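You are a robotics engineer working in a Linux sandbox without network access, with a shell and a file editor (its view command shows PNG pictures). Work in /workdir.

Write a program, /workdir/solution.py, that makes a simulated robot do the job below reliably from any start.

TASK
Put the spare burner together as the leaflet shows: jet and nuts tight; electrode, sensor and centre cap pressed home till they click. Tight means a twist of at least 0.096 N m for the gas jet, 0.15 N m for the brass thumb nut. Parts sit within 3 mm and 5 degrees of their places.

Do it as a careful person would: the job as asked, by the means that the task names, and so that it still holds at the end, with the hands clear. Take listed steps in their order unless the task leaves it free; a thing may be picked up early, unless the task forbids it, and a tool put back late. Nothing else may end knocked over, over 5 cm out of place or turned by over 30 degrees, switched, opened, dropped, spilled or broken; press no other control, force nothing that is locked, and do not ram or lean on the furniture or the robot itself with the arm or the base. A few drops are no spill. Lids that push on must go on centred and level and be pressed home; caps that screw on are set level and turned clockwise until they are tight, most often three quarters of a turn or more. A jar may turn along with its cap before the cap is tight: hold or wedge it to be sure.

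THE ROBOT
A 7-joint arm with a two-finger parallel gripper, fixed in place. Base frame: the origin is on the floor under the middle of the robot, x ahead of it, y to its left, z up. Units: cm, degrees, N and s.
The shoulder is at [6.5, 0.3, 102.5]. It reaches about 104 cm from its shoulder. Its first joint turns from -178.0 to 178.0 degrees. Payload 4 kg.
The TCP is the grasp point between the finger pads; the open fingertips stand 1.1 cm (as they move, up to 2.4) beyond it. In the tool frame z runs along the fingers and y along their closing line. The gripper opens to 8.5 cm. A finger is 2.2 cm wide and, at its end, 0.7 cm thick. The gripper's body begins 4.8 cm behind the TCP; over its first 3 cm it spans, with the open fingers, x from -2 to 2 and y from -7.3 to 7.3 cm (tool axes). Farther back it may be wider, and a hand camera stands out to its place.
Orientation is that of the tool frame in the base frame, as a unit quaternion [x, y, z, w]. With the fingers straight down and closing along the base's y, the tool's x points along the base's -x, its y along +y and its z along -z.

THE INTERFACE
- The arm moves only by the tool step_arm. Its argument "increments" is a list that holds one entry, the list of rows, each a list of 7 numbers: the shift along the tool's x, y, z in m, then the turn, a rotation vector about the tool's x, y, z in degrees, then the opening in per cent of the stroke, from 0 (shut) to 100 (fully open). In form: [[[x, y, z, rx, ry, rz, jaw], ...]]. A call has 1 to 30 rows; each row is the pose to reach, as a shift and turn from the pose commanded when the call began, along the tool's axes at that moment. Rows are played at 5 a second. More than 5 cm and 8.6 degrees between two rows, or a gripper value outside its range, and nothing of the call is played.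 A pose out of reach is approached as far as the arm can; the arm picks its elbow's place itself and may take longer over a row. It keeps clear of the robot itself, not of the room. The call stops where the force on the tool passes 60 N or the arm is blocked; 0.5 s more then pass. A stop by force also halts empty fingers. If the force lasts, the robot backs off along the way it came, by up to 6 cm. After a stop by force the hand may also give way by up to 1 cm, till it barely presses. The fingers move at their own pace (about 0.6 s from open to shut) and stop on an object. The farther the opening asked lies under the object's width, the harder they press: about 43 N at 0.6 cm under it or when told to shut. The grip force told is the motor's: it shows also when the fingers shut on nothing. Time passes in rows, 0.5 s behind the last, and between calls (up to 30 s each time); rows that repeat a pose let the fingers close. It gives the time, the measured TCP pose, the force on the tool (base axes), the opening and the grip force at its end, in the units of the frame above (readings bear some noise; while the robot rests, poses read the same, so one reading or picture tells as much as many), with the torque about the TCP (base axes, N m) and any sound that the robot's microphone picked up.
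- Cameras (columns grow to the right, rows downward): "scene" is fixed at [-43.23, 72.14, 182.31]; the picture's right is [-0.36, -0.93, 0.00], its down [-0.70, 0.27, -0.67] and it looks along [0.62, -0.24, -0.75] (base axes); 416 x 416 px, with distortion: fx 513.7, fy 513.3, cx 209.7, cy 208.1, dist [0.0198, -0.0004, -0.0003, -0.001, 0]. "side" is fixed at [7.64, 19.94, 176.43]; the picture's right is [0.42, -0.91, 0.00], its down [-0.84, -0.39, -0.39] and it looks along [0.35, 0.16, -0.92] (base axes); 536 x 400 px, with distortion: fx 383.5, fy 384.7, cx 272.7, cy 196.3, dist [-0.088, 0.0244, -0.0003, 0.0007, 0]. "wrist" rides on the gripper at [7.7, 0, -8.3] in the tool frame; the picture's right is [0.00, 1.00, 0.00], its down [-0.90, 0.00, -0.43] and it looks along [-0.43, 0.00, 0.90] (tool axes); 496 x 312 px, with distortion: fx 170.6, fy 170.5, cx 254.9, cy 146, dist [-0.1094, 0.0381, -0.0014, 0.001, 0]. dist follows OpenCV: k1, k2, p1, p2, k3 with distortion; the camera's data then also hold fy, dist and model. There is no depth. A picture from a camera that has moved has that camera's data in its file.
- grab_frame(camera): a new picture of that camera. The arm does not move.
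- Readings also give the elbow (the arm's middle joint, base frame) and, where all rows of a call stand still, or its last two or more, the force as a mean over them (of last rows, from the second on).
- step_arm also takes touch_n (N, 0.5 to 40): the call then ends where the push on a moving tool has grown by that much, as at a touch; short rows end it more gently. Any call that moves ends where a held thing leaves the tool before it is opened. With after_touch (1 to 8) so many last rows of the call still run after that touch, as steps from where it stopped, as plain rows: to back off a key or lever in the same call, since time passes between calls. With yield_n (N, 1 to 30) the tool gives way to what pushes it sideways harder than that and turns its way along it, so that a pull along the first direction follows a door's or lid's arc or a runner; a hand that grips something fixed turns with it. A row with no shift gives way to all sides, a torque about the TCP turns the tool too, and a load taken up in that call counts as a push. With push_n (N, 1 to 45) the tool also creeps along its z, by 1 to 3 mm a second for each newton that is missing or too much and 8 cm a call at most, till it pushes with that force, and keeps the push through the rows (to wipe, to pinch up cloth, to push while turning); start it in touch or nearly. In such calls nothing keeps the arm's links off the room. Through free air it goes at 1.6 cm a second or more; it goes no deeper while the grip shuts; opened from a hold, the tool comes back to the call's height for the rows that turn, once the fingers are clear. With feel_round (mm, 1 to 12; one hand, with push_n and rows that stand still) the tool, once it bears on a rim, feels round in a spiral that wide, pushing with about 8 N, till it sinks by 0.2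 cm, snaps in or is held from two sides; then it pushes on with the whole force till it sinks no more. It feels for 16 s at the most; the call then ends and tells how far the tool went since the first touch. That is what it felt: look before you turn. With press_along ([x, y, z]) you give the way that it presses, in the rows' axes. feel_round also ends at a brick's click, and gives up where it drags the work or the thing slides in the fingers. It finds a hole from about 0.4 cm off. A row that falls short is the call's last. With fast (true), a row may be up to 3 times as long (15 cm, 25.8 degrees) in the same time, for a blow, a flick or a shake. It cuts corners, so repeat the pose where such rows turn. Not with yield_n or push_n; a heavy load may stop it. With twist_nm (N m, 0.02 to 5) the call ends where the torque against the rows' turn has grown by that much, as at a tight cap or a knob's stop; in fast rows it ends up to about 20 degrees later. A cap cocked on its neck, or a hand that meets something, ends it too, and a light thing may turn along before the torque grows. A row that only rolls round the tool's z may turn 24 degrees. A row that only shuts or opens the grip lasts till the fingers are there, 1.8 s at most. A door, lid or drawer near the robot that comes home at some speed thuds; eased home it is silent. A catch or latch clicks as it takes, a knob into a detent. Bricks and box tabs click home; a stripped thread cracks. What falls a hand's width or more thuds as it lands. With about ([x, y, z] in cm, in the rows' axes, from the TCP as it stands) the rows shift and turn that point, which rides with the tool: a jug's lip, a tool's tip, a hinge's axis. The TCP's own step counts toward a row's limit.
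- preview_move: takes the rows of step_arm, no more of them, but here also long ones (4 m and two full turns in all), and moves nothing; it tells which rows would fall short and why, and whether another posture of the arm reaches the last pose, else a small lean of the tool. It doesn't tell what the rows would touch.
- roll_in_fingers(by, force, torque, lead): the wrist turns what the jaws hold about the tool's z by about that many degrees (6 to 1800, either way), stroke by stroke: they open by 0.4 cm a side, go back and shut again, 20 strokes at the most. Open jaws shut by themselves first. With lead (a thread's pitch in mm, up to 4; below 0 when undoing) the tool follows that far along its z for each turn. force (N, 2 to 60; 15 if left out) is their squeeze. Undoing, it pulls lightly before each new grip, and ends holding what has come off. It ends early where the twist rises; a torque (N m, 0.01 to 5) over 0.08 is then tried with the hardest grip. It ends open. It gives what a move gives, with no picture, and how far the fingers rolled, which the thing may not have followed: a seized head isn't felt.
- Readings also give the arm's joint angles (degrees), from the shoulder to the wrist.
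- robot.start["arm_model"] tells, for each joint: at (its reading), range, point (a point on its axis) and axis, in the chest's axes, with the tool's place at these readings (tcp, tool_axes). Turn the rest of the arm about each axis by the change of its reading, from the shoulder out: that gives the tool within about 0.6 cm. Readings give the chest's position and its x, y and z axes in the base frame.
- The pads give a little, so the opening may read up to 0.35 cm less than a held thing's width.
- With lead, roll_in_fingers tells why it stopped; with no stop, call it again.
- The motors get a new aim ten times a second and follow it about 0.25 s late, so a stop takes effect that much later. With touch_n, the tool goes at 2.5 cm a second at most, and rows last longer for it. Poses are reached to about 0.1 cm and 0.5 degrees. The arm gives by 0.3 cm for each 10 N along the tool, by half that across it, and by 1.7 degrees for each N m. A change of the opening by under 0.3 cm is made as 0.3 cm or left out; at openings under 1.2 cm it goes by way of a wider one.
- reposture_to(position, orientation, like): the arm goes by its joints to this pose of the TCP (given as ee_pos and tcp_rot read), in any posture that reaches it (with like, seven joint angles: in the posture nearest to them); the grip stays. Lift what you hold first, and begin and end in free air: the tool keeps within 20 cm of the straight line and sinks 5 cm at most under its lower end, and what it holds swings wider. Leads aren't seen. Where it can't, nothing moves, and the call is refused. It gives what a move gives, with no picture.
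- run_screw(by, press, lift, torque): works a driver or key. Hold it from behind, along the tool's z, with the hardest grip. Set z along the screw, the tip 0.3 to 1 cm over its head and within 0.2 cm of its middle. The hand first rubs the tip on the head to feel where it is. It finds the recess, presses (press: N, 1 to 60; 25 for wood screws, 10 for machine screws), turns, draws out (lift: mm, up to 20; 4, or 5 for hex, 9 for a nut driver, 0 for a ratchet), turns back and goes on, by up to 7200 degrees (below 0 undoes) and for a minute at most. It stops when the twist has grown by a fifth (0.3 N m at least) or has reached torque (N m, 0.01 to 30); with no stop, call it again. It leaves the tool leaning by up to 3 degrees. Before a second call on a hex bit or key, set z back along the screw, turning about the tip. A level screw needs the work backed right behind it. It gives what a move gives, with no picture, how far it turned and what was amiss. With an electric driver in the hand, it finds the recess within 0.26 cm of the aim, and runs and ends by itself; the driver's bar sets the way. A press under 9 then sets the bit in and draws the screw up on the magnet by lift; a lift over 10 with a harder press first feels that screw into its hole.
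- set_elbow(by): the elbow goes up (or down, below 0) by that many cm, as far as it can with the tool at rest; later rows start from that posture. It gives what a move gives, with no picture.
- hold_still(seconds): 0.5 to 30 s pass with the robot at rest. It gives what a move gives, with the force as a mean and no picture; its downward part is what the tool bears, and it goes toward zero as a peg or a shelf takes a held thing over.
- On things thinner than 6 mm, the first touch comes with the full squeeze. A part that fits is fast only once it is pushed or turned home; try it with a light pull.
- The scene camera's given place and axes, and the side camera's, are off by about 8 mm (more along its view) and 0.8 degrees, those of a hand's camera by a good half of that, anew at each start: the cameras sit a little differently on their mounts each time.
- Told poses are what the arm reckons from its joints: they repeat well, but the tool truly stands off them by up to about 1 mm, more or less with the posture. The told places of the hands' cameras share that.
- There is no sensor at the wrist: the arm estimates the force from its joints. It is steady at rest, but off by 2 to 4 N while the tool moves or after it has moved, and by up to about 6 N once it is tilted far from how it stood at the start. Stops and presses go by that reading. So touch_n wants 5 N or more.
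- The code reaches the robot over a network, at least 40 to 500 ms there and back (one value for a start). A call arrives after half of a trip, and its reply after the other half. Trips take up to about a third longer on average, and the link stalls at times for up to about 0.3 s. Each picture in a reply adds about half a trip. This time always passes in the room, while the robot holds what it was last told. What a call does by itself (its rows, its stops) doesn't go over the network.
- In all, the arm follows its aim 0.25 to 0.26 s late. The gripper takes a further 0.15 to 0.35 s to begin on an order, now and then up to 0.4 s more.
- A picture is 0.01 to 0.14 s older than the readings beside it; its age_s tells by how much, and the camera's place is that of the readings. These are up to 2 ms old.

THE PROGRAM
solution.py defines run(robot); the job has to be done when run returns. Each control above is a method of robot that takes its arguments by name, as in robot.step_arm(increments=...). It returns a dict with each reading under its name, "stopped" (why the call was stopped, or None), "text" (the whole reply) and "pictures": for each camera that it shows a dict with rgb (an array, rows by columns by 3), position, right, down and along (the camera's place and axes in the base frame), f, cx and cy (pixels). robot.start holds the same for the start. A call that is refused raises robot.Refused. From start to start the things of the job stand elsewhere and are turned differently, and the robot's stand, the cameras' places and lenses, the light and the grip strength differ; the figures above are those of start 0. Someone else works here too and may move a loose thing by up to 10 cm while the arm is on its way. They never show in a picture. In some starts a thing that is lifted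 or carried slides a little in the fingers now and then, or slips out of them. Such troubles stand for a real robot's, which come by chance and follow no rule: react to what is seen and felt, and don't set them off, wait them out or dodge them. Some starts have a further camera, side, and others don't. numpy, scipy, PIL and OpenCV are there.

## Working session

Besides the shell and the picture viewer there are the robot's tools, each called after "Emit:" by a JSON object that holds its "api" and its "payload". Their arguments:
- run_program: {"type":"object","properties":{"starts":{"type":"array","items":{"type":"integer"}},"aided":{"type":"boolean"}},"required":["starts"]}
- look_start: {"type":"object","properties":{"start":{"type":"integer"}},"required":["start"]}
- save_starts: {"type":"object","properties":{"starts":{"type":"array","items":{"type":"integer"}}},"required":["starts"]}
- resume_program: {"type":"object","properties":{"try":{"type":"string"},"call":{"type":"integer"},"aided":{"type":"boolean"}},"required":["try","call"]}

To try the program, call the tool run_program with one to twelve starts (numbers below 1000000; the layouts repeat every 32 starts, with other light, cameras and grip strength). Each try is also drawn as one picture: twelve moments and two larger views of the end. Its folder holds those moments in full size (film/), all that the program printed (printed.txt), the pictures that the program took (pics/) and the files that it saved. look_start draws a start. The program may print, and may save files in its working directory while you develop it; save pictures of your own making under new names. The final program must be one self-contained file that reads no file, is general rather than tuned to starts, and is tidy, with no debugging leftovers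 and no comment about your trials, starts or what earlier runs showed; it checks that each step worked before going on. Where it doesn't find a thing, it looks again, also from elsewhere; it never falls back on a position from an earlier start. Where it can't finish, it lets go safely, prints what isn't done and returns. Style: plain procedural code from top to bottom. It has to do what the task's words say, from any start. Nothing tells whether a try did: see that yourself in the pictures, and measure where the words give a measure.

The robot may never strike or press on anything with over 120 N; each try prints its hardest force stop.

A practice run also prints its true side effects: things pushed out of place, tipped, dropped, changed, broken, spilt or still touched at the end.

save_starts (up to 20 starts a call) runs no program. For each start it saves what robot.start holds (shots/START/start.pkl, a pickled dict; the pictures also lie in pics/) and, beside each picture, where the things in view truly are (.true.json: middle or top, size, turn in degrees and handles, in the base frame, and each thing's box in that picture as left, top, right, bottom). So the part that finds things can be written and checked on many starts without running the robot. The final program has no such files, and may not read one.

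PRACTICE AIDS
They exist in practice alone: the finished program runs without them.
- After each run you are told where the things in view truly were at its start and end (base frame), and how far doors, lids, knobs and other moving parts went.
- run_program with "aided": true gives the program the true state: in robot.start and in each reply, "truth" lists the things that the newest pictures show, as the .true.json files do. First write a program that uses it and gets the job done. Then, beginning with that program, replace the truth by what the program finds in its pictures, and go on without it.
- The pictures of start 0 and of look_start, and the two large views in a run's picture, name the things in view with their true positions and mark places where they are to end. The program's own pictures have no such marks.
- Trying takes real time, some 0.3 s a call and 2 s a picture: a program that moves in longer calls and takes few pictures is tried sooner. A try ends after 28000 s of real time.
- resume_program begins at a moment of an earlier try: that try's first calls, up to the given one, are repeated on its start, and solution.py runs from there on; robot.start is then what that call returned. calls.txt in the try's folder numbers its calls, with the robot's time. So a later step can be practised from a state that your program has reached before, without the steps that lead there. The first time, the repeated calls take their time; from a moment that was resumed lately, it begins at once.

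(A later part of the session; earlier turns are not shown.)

```bash
cd /workdir && ls && wc -l src/* && cat src/10_head.py src/20_cam.py src/22_edges.py src/25_arm.py
```

```text
dev
pics
runs
shots
solution.py
src
start0
   93 src/10_head.py
  127 src/20_cam.py
  172 src/22_edges.py
  201 src/25_arm.py
  167 src/30_pan.py
  141 src/40_parts.py
  240 src/50_grip.py
  201 src/60_fit.py
   19 src/90_run.py
 1361 total
"""Put the spare burner together as its leaflet shows.

The hand camera measures the pan and the parts by matching their shapes to the edges in its
pictures. Each part is then picked up, set on its place, made fast and looked at once more.

Lengths are in cm, angles in degrees, forces in N. Heights count from the bench top. A heading is
the direction, seen from above, in which the tool's x axis (the side of the hand camera) points.
"""
import cv2
import numpy as np
from scipy.ndimage import map_coordinates
from scipy.optimize import least_squares
from scipy.spatial.transform import Rotation

BENCH = 74.0
UP = np.array([0.0, 0.0, 1.0])
SHOULDER = np.array([6.5, 0.3, 102.5])
UPPER_ARM, FOREARM, WRIST_TO_TCP = 42.1, 31.4, 31.0
STROKE = 8.52
CAMERA_ON_TOOL = np.array([7.7, 0.0, -8.3])
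CAMERA_AXES_ON_TOOL = np.array([[0.0, 1.0, 0.0], [-0.9018, 0.0, -0.4321], [-0.4321, 0.0, 0.9018]]).T

# The bench stands against the wall of a glass dome, which leans in over it: the dome's middle as seen
# from the pan (out, left, height) and its radius. Then points of the hand and the room that each needs.
DOME, DOME_RADIUS = (-192.3, 90.5, -26.8), 252.3
HAND_POINTS = np.array([[0, 0, -WRIST_TO_TCP], [10, 4, -6.3], [10, -4, -6.3], [10, 4, -12], [10, -4, -12],
                        [0, 7.3, -6], [0, -7.3, -6]])
HAND_ROOM = np.array([10.5, 3, 3, 3, 3, 3.5, 3.5])

PAN_RADIUS, PAN_FLOOR, SOCKET_OUT, SOCKET_TOP, POST_OUT, HOLDER_TOP = 10.55, 0.9, 7.8, 2.8, 8.2, 2.0

JET, SLEEVE, ELECTRODE, SENSOR = "gas jet", "air sleeve", "spark electrode", "flame sensor"
RING, NUT, CAP, GUARD = "burner ring", "brass thumb nut", "centre cap", "spark guard"
PROBES = (ELECTRODE, SENSOR)

# Half sections of the round things as (radius, height): out along the foot, then up the outside.
SECTIONS = {
    JET: [[(0.45, 0), (1.1, 0), (1.1, 0.9), (0.93, 0.95), (0.4, 1.8), (0, 1.8)]],
    SLEEVE: [[(1.6, 0), (1.9, 0), (1.9, 2.8), (1.62, 2.8)]],
    ELECTRODE: [[(0, 0), (0.3, 0), (0.3, 1.4), (0.65, 1.4), (0.62, 3.85), (0.1, 4.0), (0.1, 4.9), (0, 4.9)]],
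    SENSOR: [[(0, 0), (0.3, 0), (0.3, 1.4), (0.65, 1.4), (0.65, 2.95), (0.3, 3.1), (0.27, 4.9), (0, 5.1)]],
    RING: [[(4.8, 0.8), (5.55, 0.7), (5.55, 1.32), (4.75, 1.32)], [(0, 0), (1.72, 0), (1.72, 2.42), (0, 2.42)],
           [(0, 2.42), (0.9, 2.42), (0.9, 3.1), (0, 3.1)]],
    NUT: [[(0.36, 0), (0.68, 0), (0.68, 0.7), (1.23, 0.7), (1.23, 2.17), (0.36, 2.17)]],
    CAP: [[(0, 0), (2.42, 0), (2.42, 0.9), (0, 1.4)]],
    GUARD: [[(0, 0), (1.42, 0), (1.39, 6.1), (0, 6.2)]],
    "pan": [[(0, 0), (10.52, 0), (10.55, 2.1), (10.14, 2.1), (9.85, 0.95), (0, 0.95)],
            [(0, 0.95), (1.52, 0.95), (1.43, 1.5), (0, 1.5)], [(0, 1.5), (0.4, 1.5), (0.4, 2.4), (0, 2.4)]],
    "socket": [[(0.42, 0.9), (1.09, 0.9), (1.09, 2.8), (0.42, 2.8)]],
    "post": [[(0, 0.9), (0.87, 0.9), (0.79, 3.73), (0, 3.73)], [(0, 3.73), (0.23, 3.73), (0.23, 5.0), (0, 5.0)]],
}

# width: between the fingers. grip: the fingertips' height over the foot; lift: the same for carrying, where it
# differs. entry, meet, seat: the foot's height where it strikes the rim when it is off centre, where it comes
# to rest when it is on, and when it is home. aside: an offset at which it surely strikes that rim.
# lead, torque: for screwing. shoulder: where a push fit can be pressed from above.
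PARTS = {
    JET: dict(width=2.15, grip=0.2, entry=2.4, meet=1.98, seat=1.5, aside=0.6, lead=1.5, torque=0.2),
    SLEEVE: dict(width=3.75, grip=1.2, entry=1.5, meet=0.92, seat=0.92, aside=0.3),
    ELECTRODE: dict(width=1.3, grip=1.85, entry=2.8, meet=1.62, seat=1.55, aside=0.7, shoulder=4.0),
    SENSOR: dict(width=1.3, grip=1.85, entry=2.8, meet=1.62, seat=1.55, aside=0.7, shoulder=3.1),
    RING: dict(width=3.6, grip=1.5, entry=5.0, meet=3.76, seat=3.76, aside=0.6),
    NUT: dict(width=2.4, grip=1.1, lift=0.5, entry=5.0, meet=4.74, seat=4.1, aside=0.5, lead=1.0, torque=0.28),
    CAP: dict(width=4.8, grip=0.25, entry=6.85, meet=6.38, seat=6.2, aside=0.65, shoulder=1.4),
    GUARD: dict(width=2.9, grip=4.5, entry=2.8, meet=0.9, seat=0.9, aside=0.42),
}

# The tilts at which a dropped part may come to rest, and the tilt from which a part falls back on its foot.
TIPS = {JET: (90, 132), SLEEVE: (90,), ELECTRODE: (90,), SENSOR: (90,), NUT: (90, 180), GUARD: (90,)}
STEADY = {JET: 55, SLEEVE: 45, RING: 45, NUT: 15, CAP: 45, GUARD: 12}

# For each part a ring on it (radius, height), and the bounds of the colour seen there. A colour is the
# logarithm of red over green, of green over blue, and of the brightness, all against the pan's floor.
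BRASS = ([-0.05, 0.45, -0.7], [0.35, 1.5, 1.5])
COLOURS = {
    JET: (0.6, 0.9, BRASS), NUT: (0.75, 1.5, BRASS), RING: (0.4, 2.8, BRASS),
    SLEEVE: (1.2, 1.5, ([-0.25, -0.25, -0.6], [0.35, 0.4, 1.2])),
    GUARD: (0.8, 4.0, ([-0.25, -0.25, -0.4], [0.25, 0.3, 1.5])),
    CAP: (1.5, 1.0, ([-0.2, -0.2, -0.7], [0.15, 0.15, 0.4])),
    ELECTRODE: (0.2, 2.7, ([-0.2, -0.15, 0.55], [0.2, 0.2, 2.0])),
    SENSOR: (0.3, 2.2, ([0.4, 0.3, -0.8], [1.1, 1.2, 0.6])),
}

# The leaflet's steps: a part and its place, out toward the orange socket and to the left of that.
STEPS = [(JET, 0, 0), (SLEEVE, 0, 0), (ELECTRODE, -SOCKET_OUT, 0), (SENSOR, SOCKET_OUT, 0), (RING, 0, 0),
         (NUT, 0, POST_OUT), (NUT, 0, -POST_OUT), (CAP, 0, 0), (GUARD, -SOCKET_OUT, 0)]

ATTEMPTS = 18                      # at each step
S = {}                             # what the program knows at the moment


class GiveUp(Exception):
    """The job can't be carried on."""


# ---------------------------------------------------------------- geometry and cameras

def unit(v):
    return v / np.maximum(np.linalg.norm(v, axis=-1, keepdims=True), 1e-9)


def level(angle):
    """The level unit vector with this heading."""
    a = np.radians(angle)
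    return np.stack([np.cos(a), np.sin(a), np.zeros_like(a)], -1)


def heading_of(v):
    return float(np.degrees(np.arctan2(v[1], v[0])))


def wrap(angle, period=360.0):
    return (angle + period / 2) % period - period / 2


def at(place, height):
    """The point at this height over the bench, straight over or under place."""
    return np.array([place[0], place[1], BENCH + height])


def gap(a, b):
    """Distance seen from above."""
    return float(np.hypot(a[0] - b[0], a[1] - b[1]))


def turn(vector):
    return Rotation.from_rotvec(vector, degrees=True).as_matrix()


def fingertip(opening):
    """How far the fingertips stand beyond the TCP at this opening."""
    return float(np.sqrt(5.7 ** 2 - (opening / 2 - 0.55) ** 2) - 3.23)


def camera(picture, opening=None):
    """A picture with its lens and pose. The opening is given for the hand camera alone."""
    left, _, right = np.linalg.svd(np.column_stack([picture["right"], picture["down"], picture["along"]]))
    rgb = cv2.GaussianBlur(picture["rgb"].astype(np.float32), (0, 0), 0.6)
    cam = {"told": (np.array(picture["position"], float), left @ right),
           "lens": np.array([[picture["f"], 0, picture["cx"]],
                             [0, picture.get("fy", picture["f"]), picture["cy"]], [0, 0, 1]], float),
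           "dist": np.array(picture.get("dist", np.zeros(5)), float)}
    cam["origin"], cam["axes"] = cam["told"]
    free = np.ones(rgb.shape[:2], np.float32)
    if opening is not None:
        cam["tool"] = cam["axes"] @ CAMERA_AXES_ON_TOOL.T
        cam["tcp"] = cam["origin"] - cam["tool"] @ CAMERA_ON_TOOL
        remount(cam, S["mount"])
        free = clear_of_hand(cam, free.shape, opening)
    # Both maps end with a layer that tells where the room is seen. The first holds the colours'
    # logarithms, the second the edges' directions as the cosine and sine of twice their angle.
    light = np.log(rgb + 15)
    dx, dy = cv2.Sobel(light, -1, 1, 0) / 8, cv2.Sobel(light, -1, 0, 1) / 8
    scale = free / ((dx * dx + dy * dy).sum(2) + 0.08 ** 2)
    cam["light"] = np.dstack([light, free])
    cam["grain"] = np.dstack([(dx * dx - dy * dy).sum(2) * scale, 2 * (dx * dy).sum(2) * scale, free])
    return cam


def remount(cam, mount):
    """Correct the told pose by how the camera truly sits: a shift and a turn in its own axes."""
    origin, axes = cam["told"]
    cam["origin"], cam["axes"] = origin + axes @ mount[:3], axes @ turn(mount[3:6])


def project(cam, points):
    """Pixels of points; those far outside the field of view come out as NaN."""
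    q = (points - cam["origin"]) @ cam["axes"]
    depth = np.where(q[..., 2] > 0.5, q[..., 2], np.nan)
    x, y = q[..., 0] / depth, q[..., 1] / depth
    r = x * x + y * y
    k1, k2, p1, p2, k3 = cam["dist"]
    scale = np.where(r < 4.0, 1 + r * (k1 + r * (k2 + r * k3)), np.nan)
    lens = cam["lens"]
    return np.stack([lens[0, 0] * (x * scale + 2 * p1 * x * y + p2 * (r + 2 * x * x)) + lens[0, 2],
                     lens[1, 1] * (y * scale + 2 * p2 * x * y + p1 * (r + 2 * y * y)) + lens[1, 2]], -1)


def hand_boxes(opening):
    """Boxes that hold the gripper, as lower and upper corners in the tool frame."""
    tip, inner = fingertip(opening), opening / 2
    boxes = [([-2.1, -4.0, -9.0], [2.1, 4.0, -4.7]), ([-3.9, -4.0, -12.0], [3.9, 4.0, -6.2])]
    for low, high in (([-1.15, inner - 0.05, tip - 3.9], [1.15, inner + 0.8, tip + 0.05]),
                      ([-1.5, inner + 0.2, tip - 4.6], [1.5, inner + 1.7, tip - 3.3]),
                      ([-2.0, min(inner, 0.6 + 0.35 * inner), -8.0], [2.0, inner + 2.6, tip - 5.0]),
                      ([-1.5, inner + 0.5, -8.0], [1.5, max(inner + 3.3, 6.2), tip - 4.8])):
        boxes += [(low, high), ([low[0], -high[1], low[2]], [high[0], -low[1], high[2]])]
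    return np.array(boxes)


def clear_of_hand(cam, shape, opening):
    """The mask of the hand camera's pixels that the gripper doesn't cover."""
    pixels = np.stack(np.meshgrid(np.arange(0.5, shape[1], 2), np.arange(0.5, shape[0], 2)), -1)
    flat = cv2.undistortPoints(pixels.reshape(-1, 1, 2), cam["lens"], cam["dist"]).reshape(-1, 2)
    rays = np.column_stack([flat, np.ones(len(flat))]) @ cam["axes"].T @ cam["tool"] + 1e-9
    eye = (cam["origin"] - cam["tcp"]) @ cam["tool"]
    covered = np.zeros(len(rays), bool)
    for low, high in hand_boxes(opening):
        a, b = (low - eye) / rays, (high - eye) / rays
        covered |= np.maximum(np.minimum(a, b).max(1), 0) < np.maximum(a, b).min(1)
    free = cv2.resize((~covered).reshape(pixels.shape[:2]).astype(np.float32), shape[::-1],
                      interpolation=cv2.INTER_NEAREST)
    return cv2.erode(free, np.ones((3, 3), np.uint8))


def sample(layers, pixels):
    """A map's values at a two-dimensional array of pixels; zero off the picture."""
    return cv2.remap(layers, np.nan_to_num(pixels, nan=-9.0).astype(np.float32), None, cv2.INTER_LINEAR)


def colours(cam, points):
    """The colours' logarithms at a two-dimensional array of points, and which of these are seen."""
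    values = sample(cam["light"], project(cam, points))
    return values[..., :3], values[..., 3] > 0.99


def lattice(*ranges):
    """All combinations of values; each range gives the reach to both sides of zero, and the step."""
    values = [np.arange(-round(reach / step), round(reach / step) + 1) * step for reach, step in ranges]
    return np.stack(np.meshgrid(*values, indexing="ij"), -1)


# ---------------------------------------------------------------- shapes and their outlines
# A thing has a name, a foot (the middle of its underside), a frame whose z is its axis, and a
# floor: the height under which it can't be seen. Edges are rows of a point and a direction.

def upright(name, foot, yaw=0.0, floor=-1.0):
    return {"name": name, "foot": np.array(foot, float), "frame": turn(yaw * UP), "floor": floor}


def circle(radius, height, middle=0.0):
    angles = np.linspace(0, 360, int(np.clip(14 * radius, 6, 48)), endpoint=False)
    return np.hstack([radius * level(angles) + [middle, 0, height], level(angles + 90)])


def line(start, end, spacing=0.4):
    start, end = np.array(start, float), np.array(end, float)
    count = int(np.linalg.norm(end - start) / spacing) + 1
    points = start + (np.arange(count)[:, None] + 0.5) / count * (end - start)
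    return np.hstack([points, np.tile(unit(end - start), (count, 1))])


def make_shape(sections, edges=()):
    """The rims, the flanks' points and a map of the solid for a body of revolution."""
    edges, flanks, solid = list(edges), [np.zeros((0, 6))], np.zeros((150, 240), np.uint8)
    for section in sections:
        cv2.fillPoly(solid, [np.round(20 * np.array(section) + [0, 4]).astype(np.int32)], 1)
        edges += [circle(radius, height) for radius, height in section if radius > 0.2]
        flanks += [line((a[0], 0, a[1]), (b[0], 0, b[1])) for a, b in zip(section, section[1:])
                   if b[1] - a[1] > 0.5 and b[0] > 0.2]
    edges, flanks = np.vstack(edges), np.vstack(flanks)
    skin = np.vstack([edges] + [circle(radius, height) for radius, _, height in flanks[::2, :3]])[:, :3]
    return {"edges": edges, "flanks": flanks, "solid": cv2.erode(solid, np.ones((3, 3))), "skin": skin,
            "radius": skin[:, 0].max(), "height": max([0] + [h for section in sections for _, h in section])}


SHAPES = {name: make_shape(sections) for name, sections in SECTIONS.items()}
SHAPES["flats"] = make_shape([], [line(1.21 * level(a - 30.0) + 0.95 * UP, 1.21 * level(a + 30.0) + 0.95 * UP, 0.25)
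                                  for a in range(0, 360, 60)])
SHAPES["lugs"] = make_shape([], [circle(0.37, 0.42, end * POST_OUT) for end in (1, -1)] * 2
                            + [line((end * 6, side * 1.1, 0.42), (end * POST_OUT, side * 1.1, 0.42), 0.3)
                               for end in (1, -1) for side in (1, -1)])
DETAILS = {JET: ("flats", 60), RING: ("lugs", 180)}      # what shows a part's turn, and its period


def middle_of(thing):
    return thing["foot"] + thing["frame"][:, 2] * SHAPES[thing["name"]]["height"] / 2


def tilt_of(thing):
    return float(np.degrees(np.arccos(np.clip(thing["frame"][2, 2], -1, 1))))


def skin_of(thing):
    """Points all over a thing."""
    names = [thing["name"]] + ["lugs"] * (thing["name"] == RING)
    return thing["foot"] + np.vstack([SHAPES[name]["skin"] for name in names]) @ thing["frame"].T


def blank_out(cam, thing):
    """Take a thing out of a picture."""
    pixels = project(cam, skin_of(thing))
    pixels = pixels[np.isfinite(pixels).all(1)].astype(np.int32)
    for layers in (cam["light"], cam["grain"]) * (len(pixels) > 2):
        cv2.fillConvexPoly(layers, cv2.convexHull(pixels), 0)


def outline(things, eye):
    """The points and directions of the edges that the things show to an eye."""
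    found = []
    for thing in things:
        shape, view = SHAPES[thing["name"]], (eye - thing["foot"]) @ thing["frame"]
        flanks = shape["flanks"][shape["flanks"][:, 0] < 0.75 * np.hypot(*view[:2])]
        edges = [shape["edges"]]
        for side in (1, -1):
            out = level(heading_of(view) + side * np.degrees(np.arccos(flanks[:, 0] / np.hypot(*view[:2]))))
            edges.append(np.hstack([flanks[:, 0:1] * out + flanks[:, 2:3] * UP,
                                    flanks[:, 3:4] * out + flanks[:, 5:6] * UP]))
        points, directions = np.hsplit(np.vstack(edges), 2)
        way = points[:, None] + unit(view - points)[:, None] * np.geomspace(0.15, 7, 14)[:, None]
        hidden = sample(shape["solid"], 20 * np.dstack([np.hypot(way[..., 0], way[..., 1]), way[..., 2]]) + [0, 4])
        points, directions = thing["foot"] + points @ thing["frame"].T, directions @ thing["frame"].T
        found.append(np.hstack([points, directions])[~hidden.any(1) & (points[:, 2] > BENCH + thing["floor"] - 0.1)])
    return np.hsplit(np.vstack(found), 2)


# ---------------------------------------------------------------- matching outlines to pictures
# A motion is a shift and a turn (a rotation vector about the first thing's foot), six numbers.

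SHIFT_X, SHIFT_Y, SHIFT_Z, TURN_X, TURN_Y, TURN_Z = np.eye(6)
SLIDE = np.array([SHIFT_X, SHIFT_Y])
SLIDE_AND_TURN = np.array([SHIFT_X, SHIFT_Y, TURN_Z])


def displaced(points, motion, pivot):
    return pivot + motion[:3] + (points - pivot) @ turn(motion[3:]).T


def moved(things, motion):
    return [{**thing, "foot": displaced(thing["foot"], motion, things[0]["foot"]),
             "frame": turn(motion[3:]) @ thing["frame"]} for thing in things]


def with_details(thing):
    return [thing] + [{**thing, "name": DETAILS[name][0]} for name in DETAILS if name == thing["name"]]


def edge_normals(cam, points, directions):
    pixels = project(cam, points)
    along = np.nan_to_num(unit(project(cam, points + 0.02 * directions) - pixels))
    return pixels, np.column_stack([-along[:, 1], along[:, 0]])


def support(views, things, motions=(SHIFT_X,), amounts=np.zeros((1, 1))):
    """How well the pictures' edges follow the things' outline (1 at best), for rows of small motions."""
    total, count = np.zeros(len(amounts)), 12.0
    for cam in views:
        points, directions = outline(things, cam["origin"])
        if len(points) == 0:
            continue
        pixels, normals = edge_normals(cam, points, directions)
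        slopes = [(project(cam, displaced(points, 0.1 * m, things[0]["foot"])) - pixels).ravel() * 10 for m in motions]
        grain = sample(cam["grain"], pixels + (amounts @ slopes).reshape(len(amounts), -1, 2))
        total += grain[..., 0] @ (normals[:, 0] ** 2 - normals[:, 1] ** 2) + grain[..., 1] @ (2 * normals.prod(1))
        count += grain[..., 2].sum(1)
    return total / count


def align(views, things, motions, *ranges):
    """Move the things to the best supported place on a lattice of motions."""
    amounts = lattice(*ranges).reshape(-1, len(ranges))
    return moved(things, amounts[support(views, things, motions, amounts).argmax()] @ motions)


def find_edges(cam, things, span):
    """Search up to span pixels across the outline for the picture's edges.

    Returns the outline's points, the edges' pixels, their normals and how much each is to be trusted.
    """
    points, directions = outline(things, cam["origin"])
    pixels, normals = edge_normals(cam, points, directions)
    steps = np.arange(-span - 1, span + 1.01, 0.25)
    across = np.nan_to_num(pixels[:, None] + normals[:, None] * steps[:, None], nan=-9.0)
    layers = np.stack([map_coordinates(cam["light"][..., c], [across[..., 1], across[..., 0]], order=1)
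                       for c in range(4)], -1)
    colour = np.exp(layers[..., :3])
    strength, steps = np.linalg.norm(colour[:, 4:] - colour[:, :-4], axis=2), steps[2:-2]
    peak = np.zeros(strength.shape, bool)
    peak[:, 2:-2] = (strength[:, 2:-2] >= strength[:, 1:-3]) & (strength[:, 2:-2] > strength[:, 3:-1])
    merit = np.sqrt(strength) * peak * np.exp(-0.5 * (steps / (0.8 * span)) ** 2)
    k, i = np.clip(merit.argmax(1), 2, len(steps) - 3), np.arange(len(pixels))
    before, top, after = strength[i, k - 2], strength[i, k], strength[i, k + 2]
    offset = steps[k] + 0.25 * np.clip((before - after) / np.minimum(before - 2 * top + after, -1e-6), -1, 1)
    trust = np.clip((top - 3) / 8, 0, 1) * peak[i, k] * (layers[..., 3].min(1) > 0.99)
    return points, np.nan_to_num(pixels + normals * offset[:, None]), normals, trust


def edge_misses(cam, edges, motion, pivot):
    """How far across their edges the moved points lie, in pixels, weighted by trust."""
    points, pixels, normals, trust = edges
    return np.nan_to_num(((project(cam, displaced(points, motion, pivot)) - pixels) * normals).sum(1)) * trust


def refine(views, things, motions):
    """Move things that are nearly in place onto the edges, to a fraction of a pixel."""
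    for span in (2.0, 1.25):
        found = [(cam, find_edges(cam, things, span)) for cam in views]
        fit = least_squares(lambda x: np.concatenate([0.3 * x] + [edge_misses(cam, edges, x @ motions, things[0]["foot"])
                                                                  for cam, edges in found]),
                            np.zeros(len(motions)), loss="soft_l1", f_scale=0.3, max_nfev=15)
        things = moved(things, fit.x @ motions)
    return things


# ---------------------------------------------------------------- moving the arm
# A pose is [x, y, z, heading, pitch]. The pitch turns the tool about its closing line: above 0
# the fingers point toward the camera's side. The heading isn't wrapped, as the wrist has its ends.

def tool_axes(heading, pitch=0.0):
    x = level(heading)
    return np.column_stack([x, np.cross(-UP, x), -UP]) @ turn([0, pitch, 0])


def measured():
    """The TCP and the tool's axes as last read."""
    return np.array(S["reading"]["ee_pos"], float), Rotation.from_quat(S["reading"]["tcp_rot"]).as_matrix()


def outward(place):
    """The heading from the shoulder to a place."""
    return heading_of(np.array(place[:2]) - SHOULDER[:2])


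def take_reading(reply):
    S["reading"] = reply
    S["snaps"] += any(line.startswith("heard") and ("snap" in line or "click" in line)
                      for line in reply["text"].splitlines())
    return reply


def resync():
    """Take the measured pose for the commanded one."""
    tcp, axes = measured()
    guess = outward(tcp) + S["reading"]["joint angles"][6]
    heading = guess + wrap(heading_of(axes[:, 1]) + 90 - guess)
    pitch = np.degrees(np.arctan2(axes[:, 2] @ level(heading), -axes[2, 2]))
    S["aim"], S["pose"] = (tcp, axes), np.array([*tcp, heading, pitch])


def play(poses, openings, **options):
    """Run one call through these poses; True if it got to the last one."""
    origin, axes = S["aim"]
    rows = []
    for pose, opening in zip(poses, openings):
        spin = Rotation.from_matrix(axes.T @ tool_axes(*pose[3:])).as_rotvec(degrees=True)
        rows.append([*((pose[:3] - origin) @ axes / 100), *spin, np.clip(100 * opening / STROKE, 0, 100)])
    reply = take_reading(S["robot"].step_arm(increments=[np.array(rows).tolist()], **options))
    S["opening"] = openings[-1]
    tcp, now = measured()
    goal, goal_axes = poses[-1][:3], tool_axes(*poses[-1][3:])
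    miss = Rotation.from_matrix(goal_axes.T @ now).as_rotvec(degrees=True)
    arrived = not reply["stopped"] and np.linalg.norm(tcp - goal) < 0.6 and np.linalg.norm(miss) < 3
    if arrived and "push_n" not in options:
        # The joints settle a little off each time, so the reading only nudges the reckoning.
        S["aim"], S["pose"] = (goal + 0.25 * (tcp - goal), goal_axes @ turn(0.25 * miss)), poses[-1].copy()
    else:
        resync()
    return arrived


def move(*waypoints, opening=None, pace=4.0, **options):
    """Go through waypoints at pace cm a row; what a waypoint leaves out stays as it is."""
    opening = S["opening"] if opening is None else opening
    poses, last = [], S["pose"]
    for waypoint in waypoints:
        goal = np.concatenate([waypoint, last[len(waypoint):]])
        count = int(max(np.linalg.norm(goal[:3] - last[:3]) / pace, np.linalg.norm(goal[3:] - last[3:]) / 7.5)) + 1
        poses += list(np.linspace(last, goal, count + 1)[1:])
        last = goal
    for first in range(0, len(poses), 22):
        batch = poses[first:first + 22]
        if not play(batch, [opening] * len(batch), **options):
            return False
    return True


def descend(goal, pace=0.5):
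    """Go down to a pose, but stop at a touch; True if nothing was in the way."""
    for _ in range(3):
        before = S["pose"][2]
        if move(goal, pace=pace, touch_n=7):
            return True
        if before - S["pose"][2] < 0.25:
            break
    return False


def nudge(shift):
    """Shift the commanded pose, wherever the tool is being held."""
    origin, axes = S["aim"]
    row = np.array([*(shift @ axes / 100), 0, 0, 0, 100 * S["opening"] / STROKE])
    take_reading(S["robot"].step_arm(increments=[[row.tolist()]]))
    S["aim"], S["pose"] = (origin + shift, axes), S["pose"] + [*shift, 0, 0]


def carried(spot):
    """Where a point that rides with the tool is."""
    tcp, axes = measured()
    return tcp + axes @ spot


def sink(spot, goal, force):
    """Lower a point of the tool along the plumb line through goal, in small corrected steps.

    It ends at goal, at a snap, or where it pushes with that force; then the push is taken off.
    """
    snaps, drift = S["snaps"], np.zeros(3)
    for _ in range(45):
        before = carried(spot)
        if before[2] <= goal[2] or S["snaps"] > snaps:
            break
        aside = np.clip(drift + 0.7 * (goal - before) * [1, 1, 0], -0.25, 0.25) - drift
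        drift += aside
        nudge(aside - 0.14 * UP)
        excess = S["reading"]["ft_force"][2] - S["idle force"] - force
        if excess > 4 or (excess > 0 and before[2] - carried(spot)[2] < 0.06):
            break
    reached, strain = carried(spot), measured()[0][2] - S["pose"][2]
    if strain > 0.2:
        nudge((strain - 0.1) * UP)
    return reached


def set_fingers(opening):
    play([S["pose"]] * 2, [opening] * 2)
    return S["reading"]["opening"]


def stand_tall(place, heading):
    """Go by the joints to a high pose with the elbow straight up."""
    like = [outward(place), 20, 0, 90, 0, 70, heading - outward(place)]
    try:
        take_reading(S["robot"].reposture_to(
            position=[float(v) for v in place], like=[float(v) for v in like],
            orientation=Rotation.from_matrix(tool_axes(heading)).as_quat().tolist()))
        resync()
    except S["robot"].Refused:
        move([*S["pose"][:2], max(S["pose"][2], place[2])], [*place, heading, 0.0])


def raise_elbow():
    """Turns swing the elbow aside, and the arm's small errors change with it; so set it upright again."""
    if abs(S["reading"]["joint angles"][2]) > 15:
        try:
            take_reading(S["robot"].set_elbow(by=30))
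            resync()
        except S["robot"].Refused:
            pass


def travel(goal, opening=None, height=11.0):
    """Go up to a height, across, and down to a pose. On the way across the tool doesn't lean far."""
    here, top = S["pose"], max(BENCH + height, goal[2])
    legs = [[*here[:2], max(top, here[2])]] * bool(here[2] < top - 0.3)
    if abs(here[4]) > 25 and (gap(here, goal) > 2 or abs(here[3] - goal[3]) > 5):
        legs.append([*here[:2], max(top, here[2]), here[3], np.clip(here[4], -10, 25)])
    if abs(goal[4]) > 25 and (gap(here, goal) > 2 or abs(here[3] - goal[3]) > 5):
        legs.append([*goal[:2], top, goal[3], np.clip(goal[4], -10, 25)])
    if legs and not move(*legs, pace=3.0) and S["reading"]["stopped"]:
        return False
    joints = S["reading"]["joint angles"]
    if abs(goal[4]) <= 40 and (joints[5] < 0 or abs(joints[2]) > 95):
        # The wrist has flipped over or the elbow has dropped; that is undone high up, away from the wall.
        front = at(SHOULDER + 45 * level(outward(S["pose"])), 32)
        move(at(S["pose"], 25), front)
        stand_tall(front, outward(front) + 45)
    way = np.linspace(S["pose"], [*goal[:2], top, *goal[3:]], 9)[1:]
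    detour = [] if all(map(reachable, way[:-1])) else map(within_reach, way[:-1])
    if not move(*detour, way[-1], opening=opening, pace=2.5) and S["reading"]["stopped"]:
        return False
    raise_elbow()
    return move(goal, pace=2.0)


def look():
    return camera(S["robot"].grab_frame(camera="wrist")["pictures"]["wrist"], S["reading"]["opening"])


def reachable(pose):
    """Whether the arm, elbow up, gets to this pose with some room left in its joints and toward the wall."""
    axes = tool_axes(*pose[3:])
    hand = pose[:3] + HAND_POINTS @ axes.T
    if S["dome"] is not None and (np.linalg.norm(hand - S["dome"], axis=1) + HAND_ROOM).max() > DOME_RADIUS:
        return False
    wrist, span = hand[0], np.linalg.norm(hand[0] - SHOULDER)
    if not 25.5 < span < UPPER_ARM + FOREARM - 1.5 or abs(pose[3] - outward(wrist)) > 145:
        return False
    dip = np.arccos((span ** 2 + FOREARM ** 2 - UPPER_ARM ** 2) / (2 * span * FOREARM))
    slope = np.arcsin((wrist[2] - SHOULDER[2]) / span) - dip
    return (np.cos(slope) * level(outward(wrist)) + np.sin(slope) * UP) @ axes[:, 2] > np.cos(np.radians(110))


def within_reach(pose):
    """The nearest pose, in toward the shoulder or out from it, that the arm gets to."""
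    shifted = (pose + [*(step * level(outward(pose))), 0, 0] for step in sorted(range(-20, 21), key=abs))
    return next(filter(reachable, shifted), pose)


def look_from(place, heading):
    """A picture with the open hand upright at or near a place."""
    heading = outward(place) + np.clip(heading - outward(place), -140, 140)
    travel(within_reach(np.array([*place, heading, 0.0])), STROKE, place[2] - BENCH)
    return look()
```

```bash
cd /workdir && cat src/30_pan.py src/40_parts.py
```

```text
# ---------------------------------------------------------------- finding the pan

def spot_pan(cam, centre, reach):
    """Look for a dark disc on a light ground that bears an orange and a white socket.

    Returns a score and the pose: the middle's x and y and the heading of the orange socket.
    """
    cell = 0.5
    grid = at(centre, 1.2) + lattice((reach + 14, cell), (reach + 14, cell)) @ np.eye(2, 3)
    light, seen = colours(cam, grid)
    light, seen = light.mean(2), seen.astype(np.float32)
    x, y = lattice((14, cell), (14, cell)).T
    radius, sector = np.hypot(x, y), np.floor(np.arctan2(y, x) * 4 / np.pi) % 8

    def mean_over(mask):
        kernel = (mask / mask.sum()).astype(np.float32)
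        share = cv2.filter2D(seen, -1, kernel, borderType=cv2.BORDER_CONSTANT)
        total = cv2.filter2D(light * seen, -1, kernel, borderType=cv2.BORDER_CONSTANT)
        return total / np.maximum(share, 1e-3), share > 0.5

    steps = []
    for k in range(8):
        outside, ok_out = mean_over((sector == k) & (radius > 11.3) & (radius < 13))
        inside, ok_in = mean_over((sector == k) & (radius > 7.5) & (radius < 9.7))
        steps.append(np.where(ok_out & ok_in, np.clip(outside - inside, -1, 1.2), 0))
    steps = np.sort(steps, 0)
    disc = (steps[1:5].mean(0) + steps.mean(0)) / 2
    peaks = np.argwhere((disc == cv2.dilate(disc, np.ones((9, 9), np.uint8))) & (disc > 0.1))
    best = (0.0, None)
    for row, column in sorted(peaks, key=lambda p: -disc[p[0], p[1]])[:6]:
        middle = at(grid[row, column], SOCKET_TOP - 0.3)
        angles = np.arange(0.0, 360.0, 2.0)
        band = middle + level(angles)[:, None] * np.linspace(SOCKET_OUT - 1, SOCKET_OUT + 1, 5)[:, None]
        colour, visible = colours(cam, band)
        colour = (colour - np.median(colour, (0, 1))) * visible[..., None]
        orange = (colour[..., 0] - colour[..., 2]).mean(1)
        white = np.roll(colour.min(2).mean(1), len(angles) // 2)
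        pair = np.minimum(orange, 2 * white) + 0.3 * (orange + white)
        pair = sum(np.roll(pair, k) for k in range(-2, 3)) / 5
        score = float(disc[row, column] * min(pair.max(), 1.0))
        if score > best[0]:
            best = (score, np.array([middle[0], middle[1], angles[pair.argmax()]]))
    return best


def on_pan(out, left, height, pan=None):
    """A point given from the pan's middle: out toward the orange socket, and to the left of that."""
    pan = S["pan"] if pan is None else pan
    return at(pan, height) + out * level(pan[2]) + left * level(pan[2] + 90)


def pan_pieces(pan):
    return ([upright("pan", at(pan, 0), pan[2])]
            + [upright("socket", on_pan(out, 0, 0, pan)) for out in (SOCKET_OUT, -SOCKET_OUT)]
            + [upright("post", on_pan(0, left, 0, pan)) for left in (POST_OUT, -POST_OUT)])


def pan_pose(pieces, near):
    """The pose of these pieces, with its heading wrapped to lie near that of another."""
    return np.array([*pieces[0]["foot"][:2], near[2] + wrap(heading_of(pieces[0]["frame"][:, 0]) - near[2])])


def trace_pan(cam, pan):
    """The pan's pieces where one picture shows them, though the camera's pose be somewhat off."""
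    motions = np.array([SHIFT_X, SHIFT_Y, SHIFT_Z, TURN_Z])
    pieces = align([cam], pan_pieces(pan), motions, (1.5, 0.15), (1.5, 0.15), (1.2, 0.3), (4, 2))
    pieces = align([cam], pieces, motions, (0.3, 0.1), (0.3, 0.1), (0.4, 0.1), (3, 0.75))
    return refine([cam], pieces, np.array([*motions, TURN_X, TURN_Y]))


def calibrate(views, pan):
    """Fit the pan's pose and how the hand camera sits on its mount to several pictures of the pan."""
    def misses(x):
        rows = [x[:3] / 2, x[3:6] / 3, x[9:] * 12]
        for cam, edges, slack in zip(views, found, x[9:].reshape(-1, 3)):
            remount(cam, x[:6])
            rows.append(edge_misses(cam, edges, np.array([*(slack + [x[6], x[7], 0]), 0, 0, x[8]]), at(pan, 0)))
        return np.concatenate(rows)

    traces = [trace_pan(cam, pan) for cam in views]
    mount = S["mount"]
    for _ in range(3):
        found = []
        for cam, pieces in zip(views, traces):
            points, *rest = find_edges(cam, pieces, 1.5)
            points = at(pan, 0) + (points - pieces[0]["foot"]) @ pieces[0]["frame"] @ turn(pan[2] * UP).T
            found.append((points, *rest))
        x = least_squares(misses, np.append(mount, np.zeros(3 + 3 * len(views))),
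                          loss="soft_l1", f_scale=0.4, max_nfev=30).x
        mount, pan = x[:6], pan + x[6:9]
        for cam in views:
            remount(cam, mount)
        traces = [pan_pieces(pan)] * len(views)
    if np.abs(x[9:]).max() > 0.15 or support(views, traces[0])[0] < 0.4:
        return False
    S["mount"], S["pan"] = mount, pan
    return True


def find_pan():
    """Find the pan from afar, then measure it from several sides with the hand camera."""
    start = S["robot"].start
    sightings = [spot_pan(camera(picture, start["opening"] if name == "wrist" else None), (40, 15), 70)
                 for name, picture in start["pictures"].items()]
    leads = [pan for score, pan in sorted(sightings, key=lambda s: -s[0]) if score > 0.25]
    leads += [np.array([*(SHOULDER[:2] + 55 * level(angle)[:2]), angle]) for angle in (45, 10, 80, -25, -60)]
    for lead in leads:
        lookout = at(lead, 33) - 8 * level(outward(lead))
        stand_tall(lookout, outward(lead) + 80)
        score, pan = spot_pan(look(), lookout, 35)
        if score < 0.3:
            continue
        pan[2] = outward(pan) + wrap(pan[2] - outward(pan))
        S["dome"], views = on_pan(*DOME, pan), []
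        for out, left, height, heading in ((0, 0, 17, 90), (0, 8, 18, 90), (0, -6, 18, 90), (0, 0, 9, 90), (0, 0, 9, 0),
                                           (0, 0, 9, -90), (-10, -16, 18, -90), (-10, -2, 18, -90)):
            views.append(look_from(on_pan(out, left, height, pan), pan[2] + heading))
            if len(views) == 1:
                closer = spot_pan(views[0], pan, 6)[1]
                pan = pan_pose(trace_pan(views[0], pan if closer is None else closer), pan)
        if calibrate(views, pan):
            floor = [colours(cam, at(S["pan"], PAN_FLOOR) + circle(5, 0)[None, :, :3]) for cam in views]
            S["dome"] = on_pan(*DOME)
            S["grey"] = np.median(np.vstack([light[seen] for light, seen in floor]), 0)
            return
        move(at(S["pose"], 30))
        S["dome"] = None
    raise GiveUp("the burner pan wasn't found")


def seated(step, height, pan=None):
    """A step's part on its place, with its foot at this height."""
    name, out, left = step
    pan = S["pan"] if pan is None else pan
    return upright(name, on_pan(out, left, height, pan), pan[2] + 90, SOCKET_TOP if name in PROBES else height)


def fitted_parts(pan=None):
    return [seated(step, PARTS[step[0]]["seat"], pan) for step in S["done"]]


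def burner_in_view(pan):
    """The pan and what is on it by now, but for what the ring hides."""
    things = pan_pieces(pan) + fitted_parts(pan)
    for ring in [thing for thing in things if thing["name"] == RING]:
        things = [thing for thing in things if thing["name"] not in ("post", JET, SLEEVE)] + with_details(ring)[1:]
    return things


def pan_has_moved(cam, weight):
    """Check the pan against a new picture. A clear shift is taken over in full, a slight one by this weight."""
    for pan in (S["pan"], None):
        if pan is None:
            pan = spot_pan(cam, S["pan"], 12)[1]
            if pan is None:
                break
            pan = pan_pose(trace_pan(cam, pan), S["pan"])
        things = align([cam], burner_in_view(pan), SLIDE_AND_TURN, (0.8, 0.1), (0.8, 0.1), (4, 0.5))
        things = refine([cam], things, SLIDE_AND_TURN)
        if support([cam], things)[0] > 0.35:
            change = pan_pose(things, S["pan"]) - S["pan"]
            shifted = np.hypot(*change[:2]) > 0.22 or abs(change[2]) > 1.0
            S["pan"] = S["pan"] + (1 if shifted else weight) * change
            return shifted
    return False


# ---------------------------------------------------------------- finding the parts

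def tint(views, thing):
    """How well the colour at the thing's place suits it; 1 at best."""
    radius, height, (low, high) = COLOURS[thing["name"]]
    ring = thing["foot"] + circle(radius, height)[:, :3] @ thing["frame"].T
    light = np.vstack([light[seen] for light, seen in (colours(cam, ring[None]) for cam in views)])
    if len(light) == 0:
        return 0.0
    red, green, blue = np.median(light, 0) - S["grey"]
    colour = np.array([red - green, green - blue, (red + green + blue) / 3])
    off = np.linalg.norm(colour - np.clip(colour, low, high))
    return float(np.exp(-(off / 0.25) ** 2))


def standing(name):
    """The part as it is laid out, over the origin."""
    return [upright(name, at((0, 0), 0.6), floor=HOLDER_TOP) if name in PROBES else upright(name, at((0, 0), 0))]


def fallen(name, step):
    """The other ways in which the part may rest over the origin: tipped every so many degrees round, or on its head."""
    shape, ways = SHAPES[name], []
    for tilt in TIPS.get(name, ()):
        for angle in np.arange(0.0, 360.0, 360 if tilt == 180 else step):
            thing = {**upright(name, (0, 0, 0)), "frame": turn(angle * UP) @ turn([0, tilt, 0])}
            foot = at(-middle_of(thing), -skin_of(thing)[:, 2].min())
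            ways += [{**thing, "foot": foot + rest * UP} for rest in (0, HOLDER_TOP)[:1 + (name in PROBES)]]
    return ways


def scan(views, ways, tiles):
    """The likeliest sightings of a part that rests in one of these ways on one of these 4 cm tiles."""
    amounts, found = lattice((2, 0.25), (2, 0.25)).reshape(-1, 2), []
    slide = np.hstack([level(S["pan"][2] + np.array([0, 90])), np.zeros((2, 3))])
    for tile in tiles:
        near = [cam for cam in sorted(views, key=lambda cam: gap(cam["origin"], tile))
                if colours(cam, tile[None, None] + UP)[1].all()][:4]
        for way in ways if len(near) > 1 else []:
            things = moved([way], np.append(tile - BENCH * UP, np.zeros(3)))
            scores = support(near, things, slide, amounts)
            if scores.max() > 0.15:
                things = moved(things, amounts[scores.argmax()] @ slide)
                found.append((scores.max() * (0.2 + tint(near, things[0])), things, near))
    sightings = []
    for _, things, near in sorted(found, key=lambda f: -f[0])[:10 + len(ways)]:
        thing = align(near, things, SLIDE, (0.24, 0.08), (0.24, 0.08))[0]
        if all(gap(middle_of(thing), place) > 1.5 for name, place in S["false leads"] if name == thing["name"]):
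            sightings.append({**thing, "score": support(near, [thing])[0] * tint(near, thing)})
    return sightings


def sort_out(sightings, wanted):
    """Keep the best sightings that don't overlap, as many of each part as are wanted."""
    kept = []
    for thing in sorted(sightings, key=lambda t: -t["score"]):
        room = all(gap(middle_of(thing), middle_of(other)) + 0.4
                   > SHAPES[thing["name"]]["radius"] + SHAPES[other["name"]]["radius"] for other in kept)
        names = [other["name"] for other in kept]
        if thing["score"] > 0.2 and room and names.count(thing["name"]) < wanted.count(thing["name"]):
            kept.append(thing)
    return kept


def survey():
    """Look over the bench from two sides and list the parts that are still loose.

    If the next part has gone astray, it is also sought in the pan and fallen over.
    """
    wanted = [step[0] for step in STEPS if step not in S["done"]]
    astray, shift = wanted[0] in S["astray"], (0, 4, -4)[S["surveys"] % 3]
    S["surveys"] += 1
    stations = [(-10 + shift, left + shift, 18, -90) for left in (-16, -2, 12, 26)]
    stations += [(shift / 2, left + shift, 18, 90) for left in (22, 8, -6, -20)]
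    stations += [(-4, -8, 11, 90), (0, 3, 11, 90), (-5, 0, 11, 0), (-13, 0, 11, 0)] * astray
    views = [look_from(on_pan(out, left, height), S["pan"][2] + heading) for out, left, height, heading in stations]
    pan_has_moved(min(views, key=lambda cam: gap(cam["origin"], S["pan"])), 0)
    for cam in views:
        for thing in fitted_parts():
            blank_out(cam, thing)

    places = lattice((32, 4), (36, 4)).reshape(-1, 2)
    bench = [on_pan(out, left, 0) for out, left in places
             if np.hypot(out, left) > 9 and out < (29 if left < -2 else 13)]
    sightings = [thing for name in dict.fromkeys(wanted) for thing in scan(views, standing(name), bench)]
    if astray:
        name = wanted[0]
        ways = fallen(name, 15 if SHAPES[name]["height"] > 3 else 30)
        pan = [on_pan(out, left, PAN_FLOOR) for out, left in places if np.hypot(out, left) < 12]
        inside = scan(views, ways + standing(name) * (name not in PROBES), pan)
        sightings += scan(views, ways, bench)
        sightings += [thing for thing in inside if gap(middle_of(thing), S["pan"]) < PAN_RADIUS - 1
                      and all(gap(middle_of(thing), piece["foot"]) > 1.2 for piece in pan_pieces(S["pan"]))]
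    S["loose"] = sort_out(sightings, wanted)

    probes = [thing["foot"] for thing in S["loose"] if thing["floor"] == HOLDER_TOP]
    if len(probes) == 2 and gap(*probes) < 7:
        along = unit(probes[1] - probes[0])
        S["clutter"] = list(at(np.mean(probes, 0), HOLDER_TOP)
                            + lattice((5.5, 1.1), (2.2, 1.1)).reshape(-1, 2) @ [along, np.cross(UP, along)])


def measure(cam, thing):
    """The exact place and turn of a standing part, from a picture taken straight above it."""
    things = refine([cam], align([cam], [thing], SLIDE, (1.2, 0.08), (1.2, 0.08)), SLIDE)
    if thing["name"] not in DETAILS:
        return things[0]
    period = DETAILS[thing["name"]][1]
    things = max((moved(with_details(things[0]), angle * TURN_Z) for angle in np.arange(0, period, 1.0)),
                 key=lambda things: support([cam], things[1:])[0])
    return refine([cam], things, SLIDE_AND_TURN)[0]


def end_shade(views, middle, facing):
    """How bright the darker part of a round end is, in the pictures that face it."""
    disc = middle + 0.7 * circle(1, 0)[:, [0, 1]] @ [np.cross(UP, facing), UP]
    light = [light[seen] for cam in views if unit(cam["origin"] - middle) @ facing > 0.25
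             for light, seen in [colours(cam, disc[None])] if seen.any()]
    return np.percentile(np.vstack(light).mean(1), 30) if light else S["grey"].mean()


def resting(views, thing):
    """How a part that may have fallen over rests, from pictures taken all round it."""
    def merit(things):
        return support(views, things)[0] + 0.08 * (abs(tilt_of(things[0]) - 90) < 60)

    name, place = thing["name"], middle_of(thing)
    shift = np.array([*place[:2], PAN_FLOOR * (gap(place, S["pan"]) < PAN_RADIUS), 0, 0, 0])
    ways = [align(views, moved([way], shift), SLIDE, (2.1, 0.15), (2.1, 0.15))
            for way in standing(name) + fallen(name, 12)]
    ways = [refine(views, things, SLIDE_AND_TURN) for things in sorted(ways, key=merit)[-6:]]
    thing = max(ways, key=merit)[0]
    if name == GUARD and tilt_of(thing) > 30:
        # Its outline is the same both ways round; the foot is the open, dark end.
        axis = thing["frame"][:, 2]
        top = thing["foot"] + SHAPES[name]["height"] * axis
        if end_shade(views, top, axis) < end_shade(views, thing["foot"], -axis):
            thing = {**thing, "foot": top, "frame": turn(180 * UP) @ thing["frame"]}
    return thing
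```

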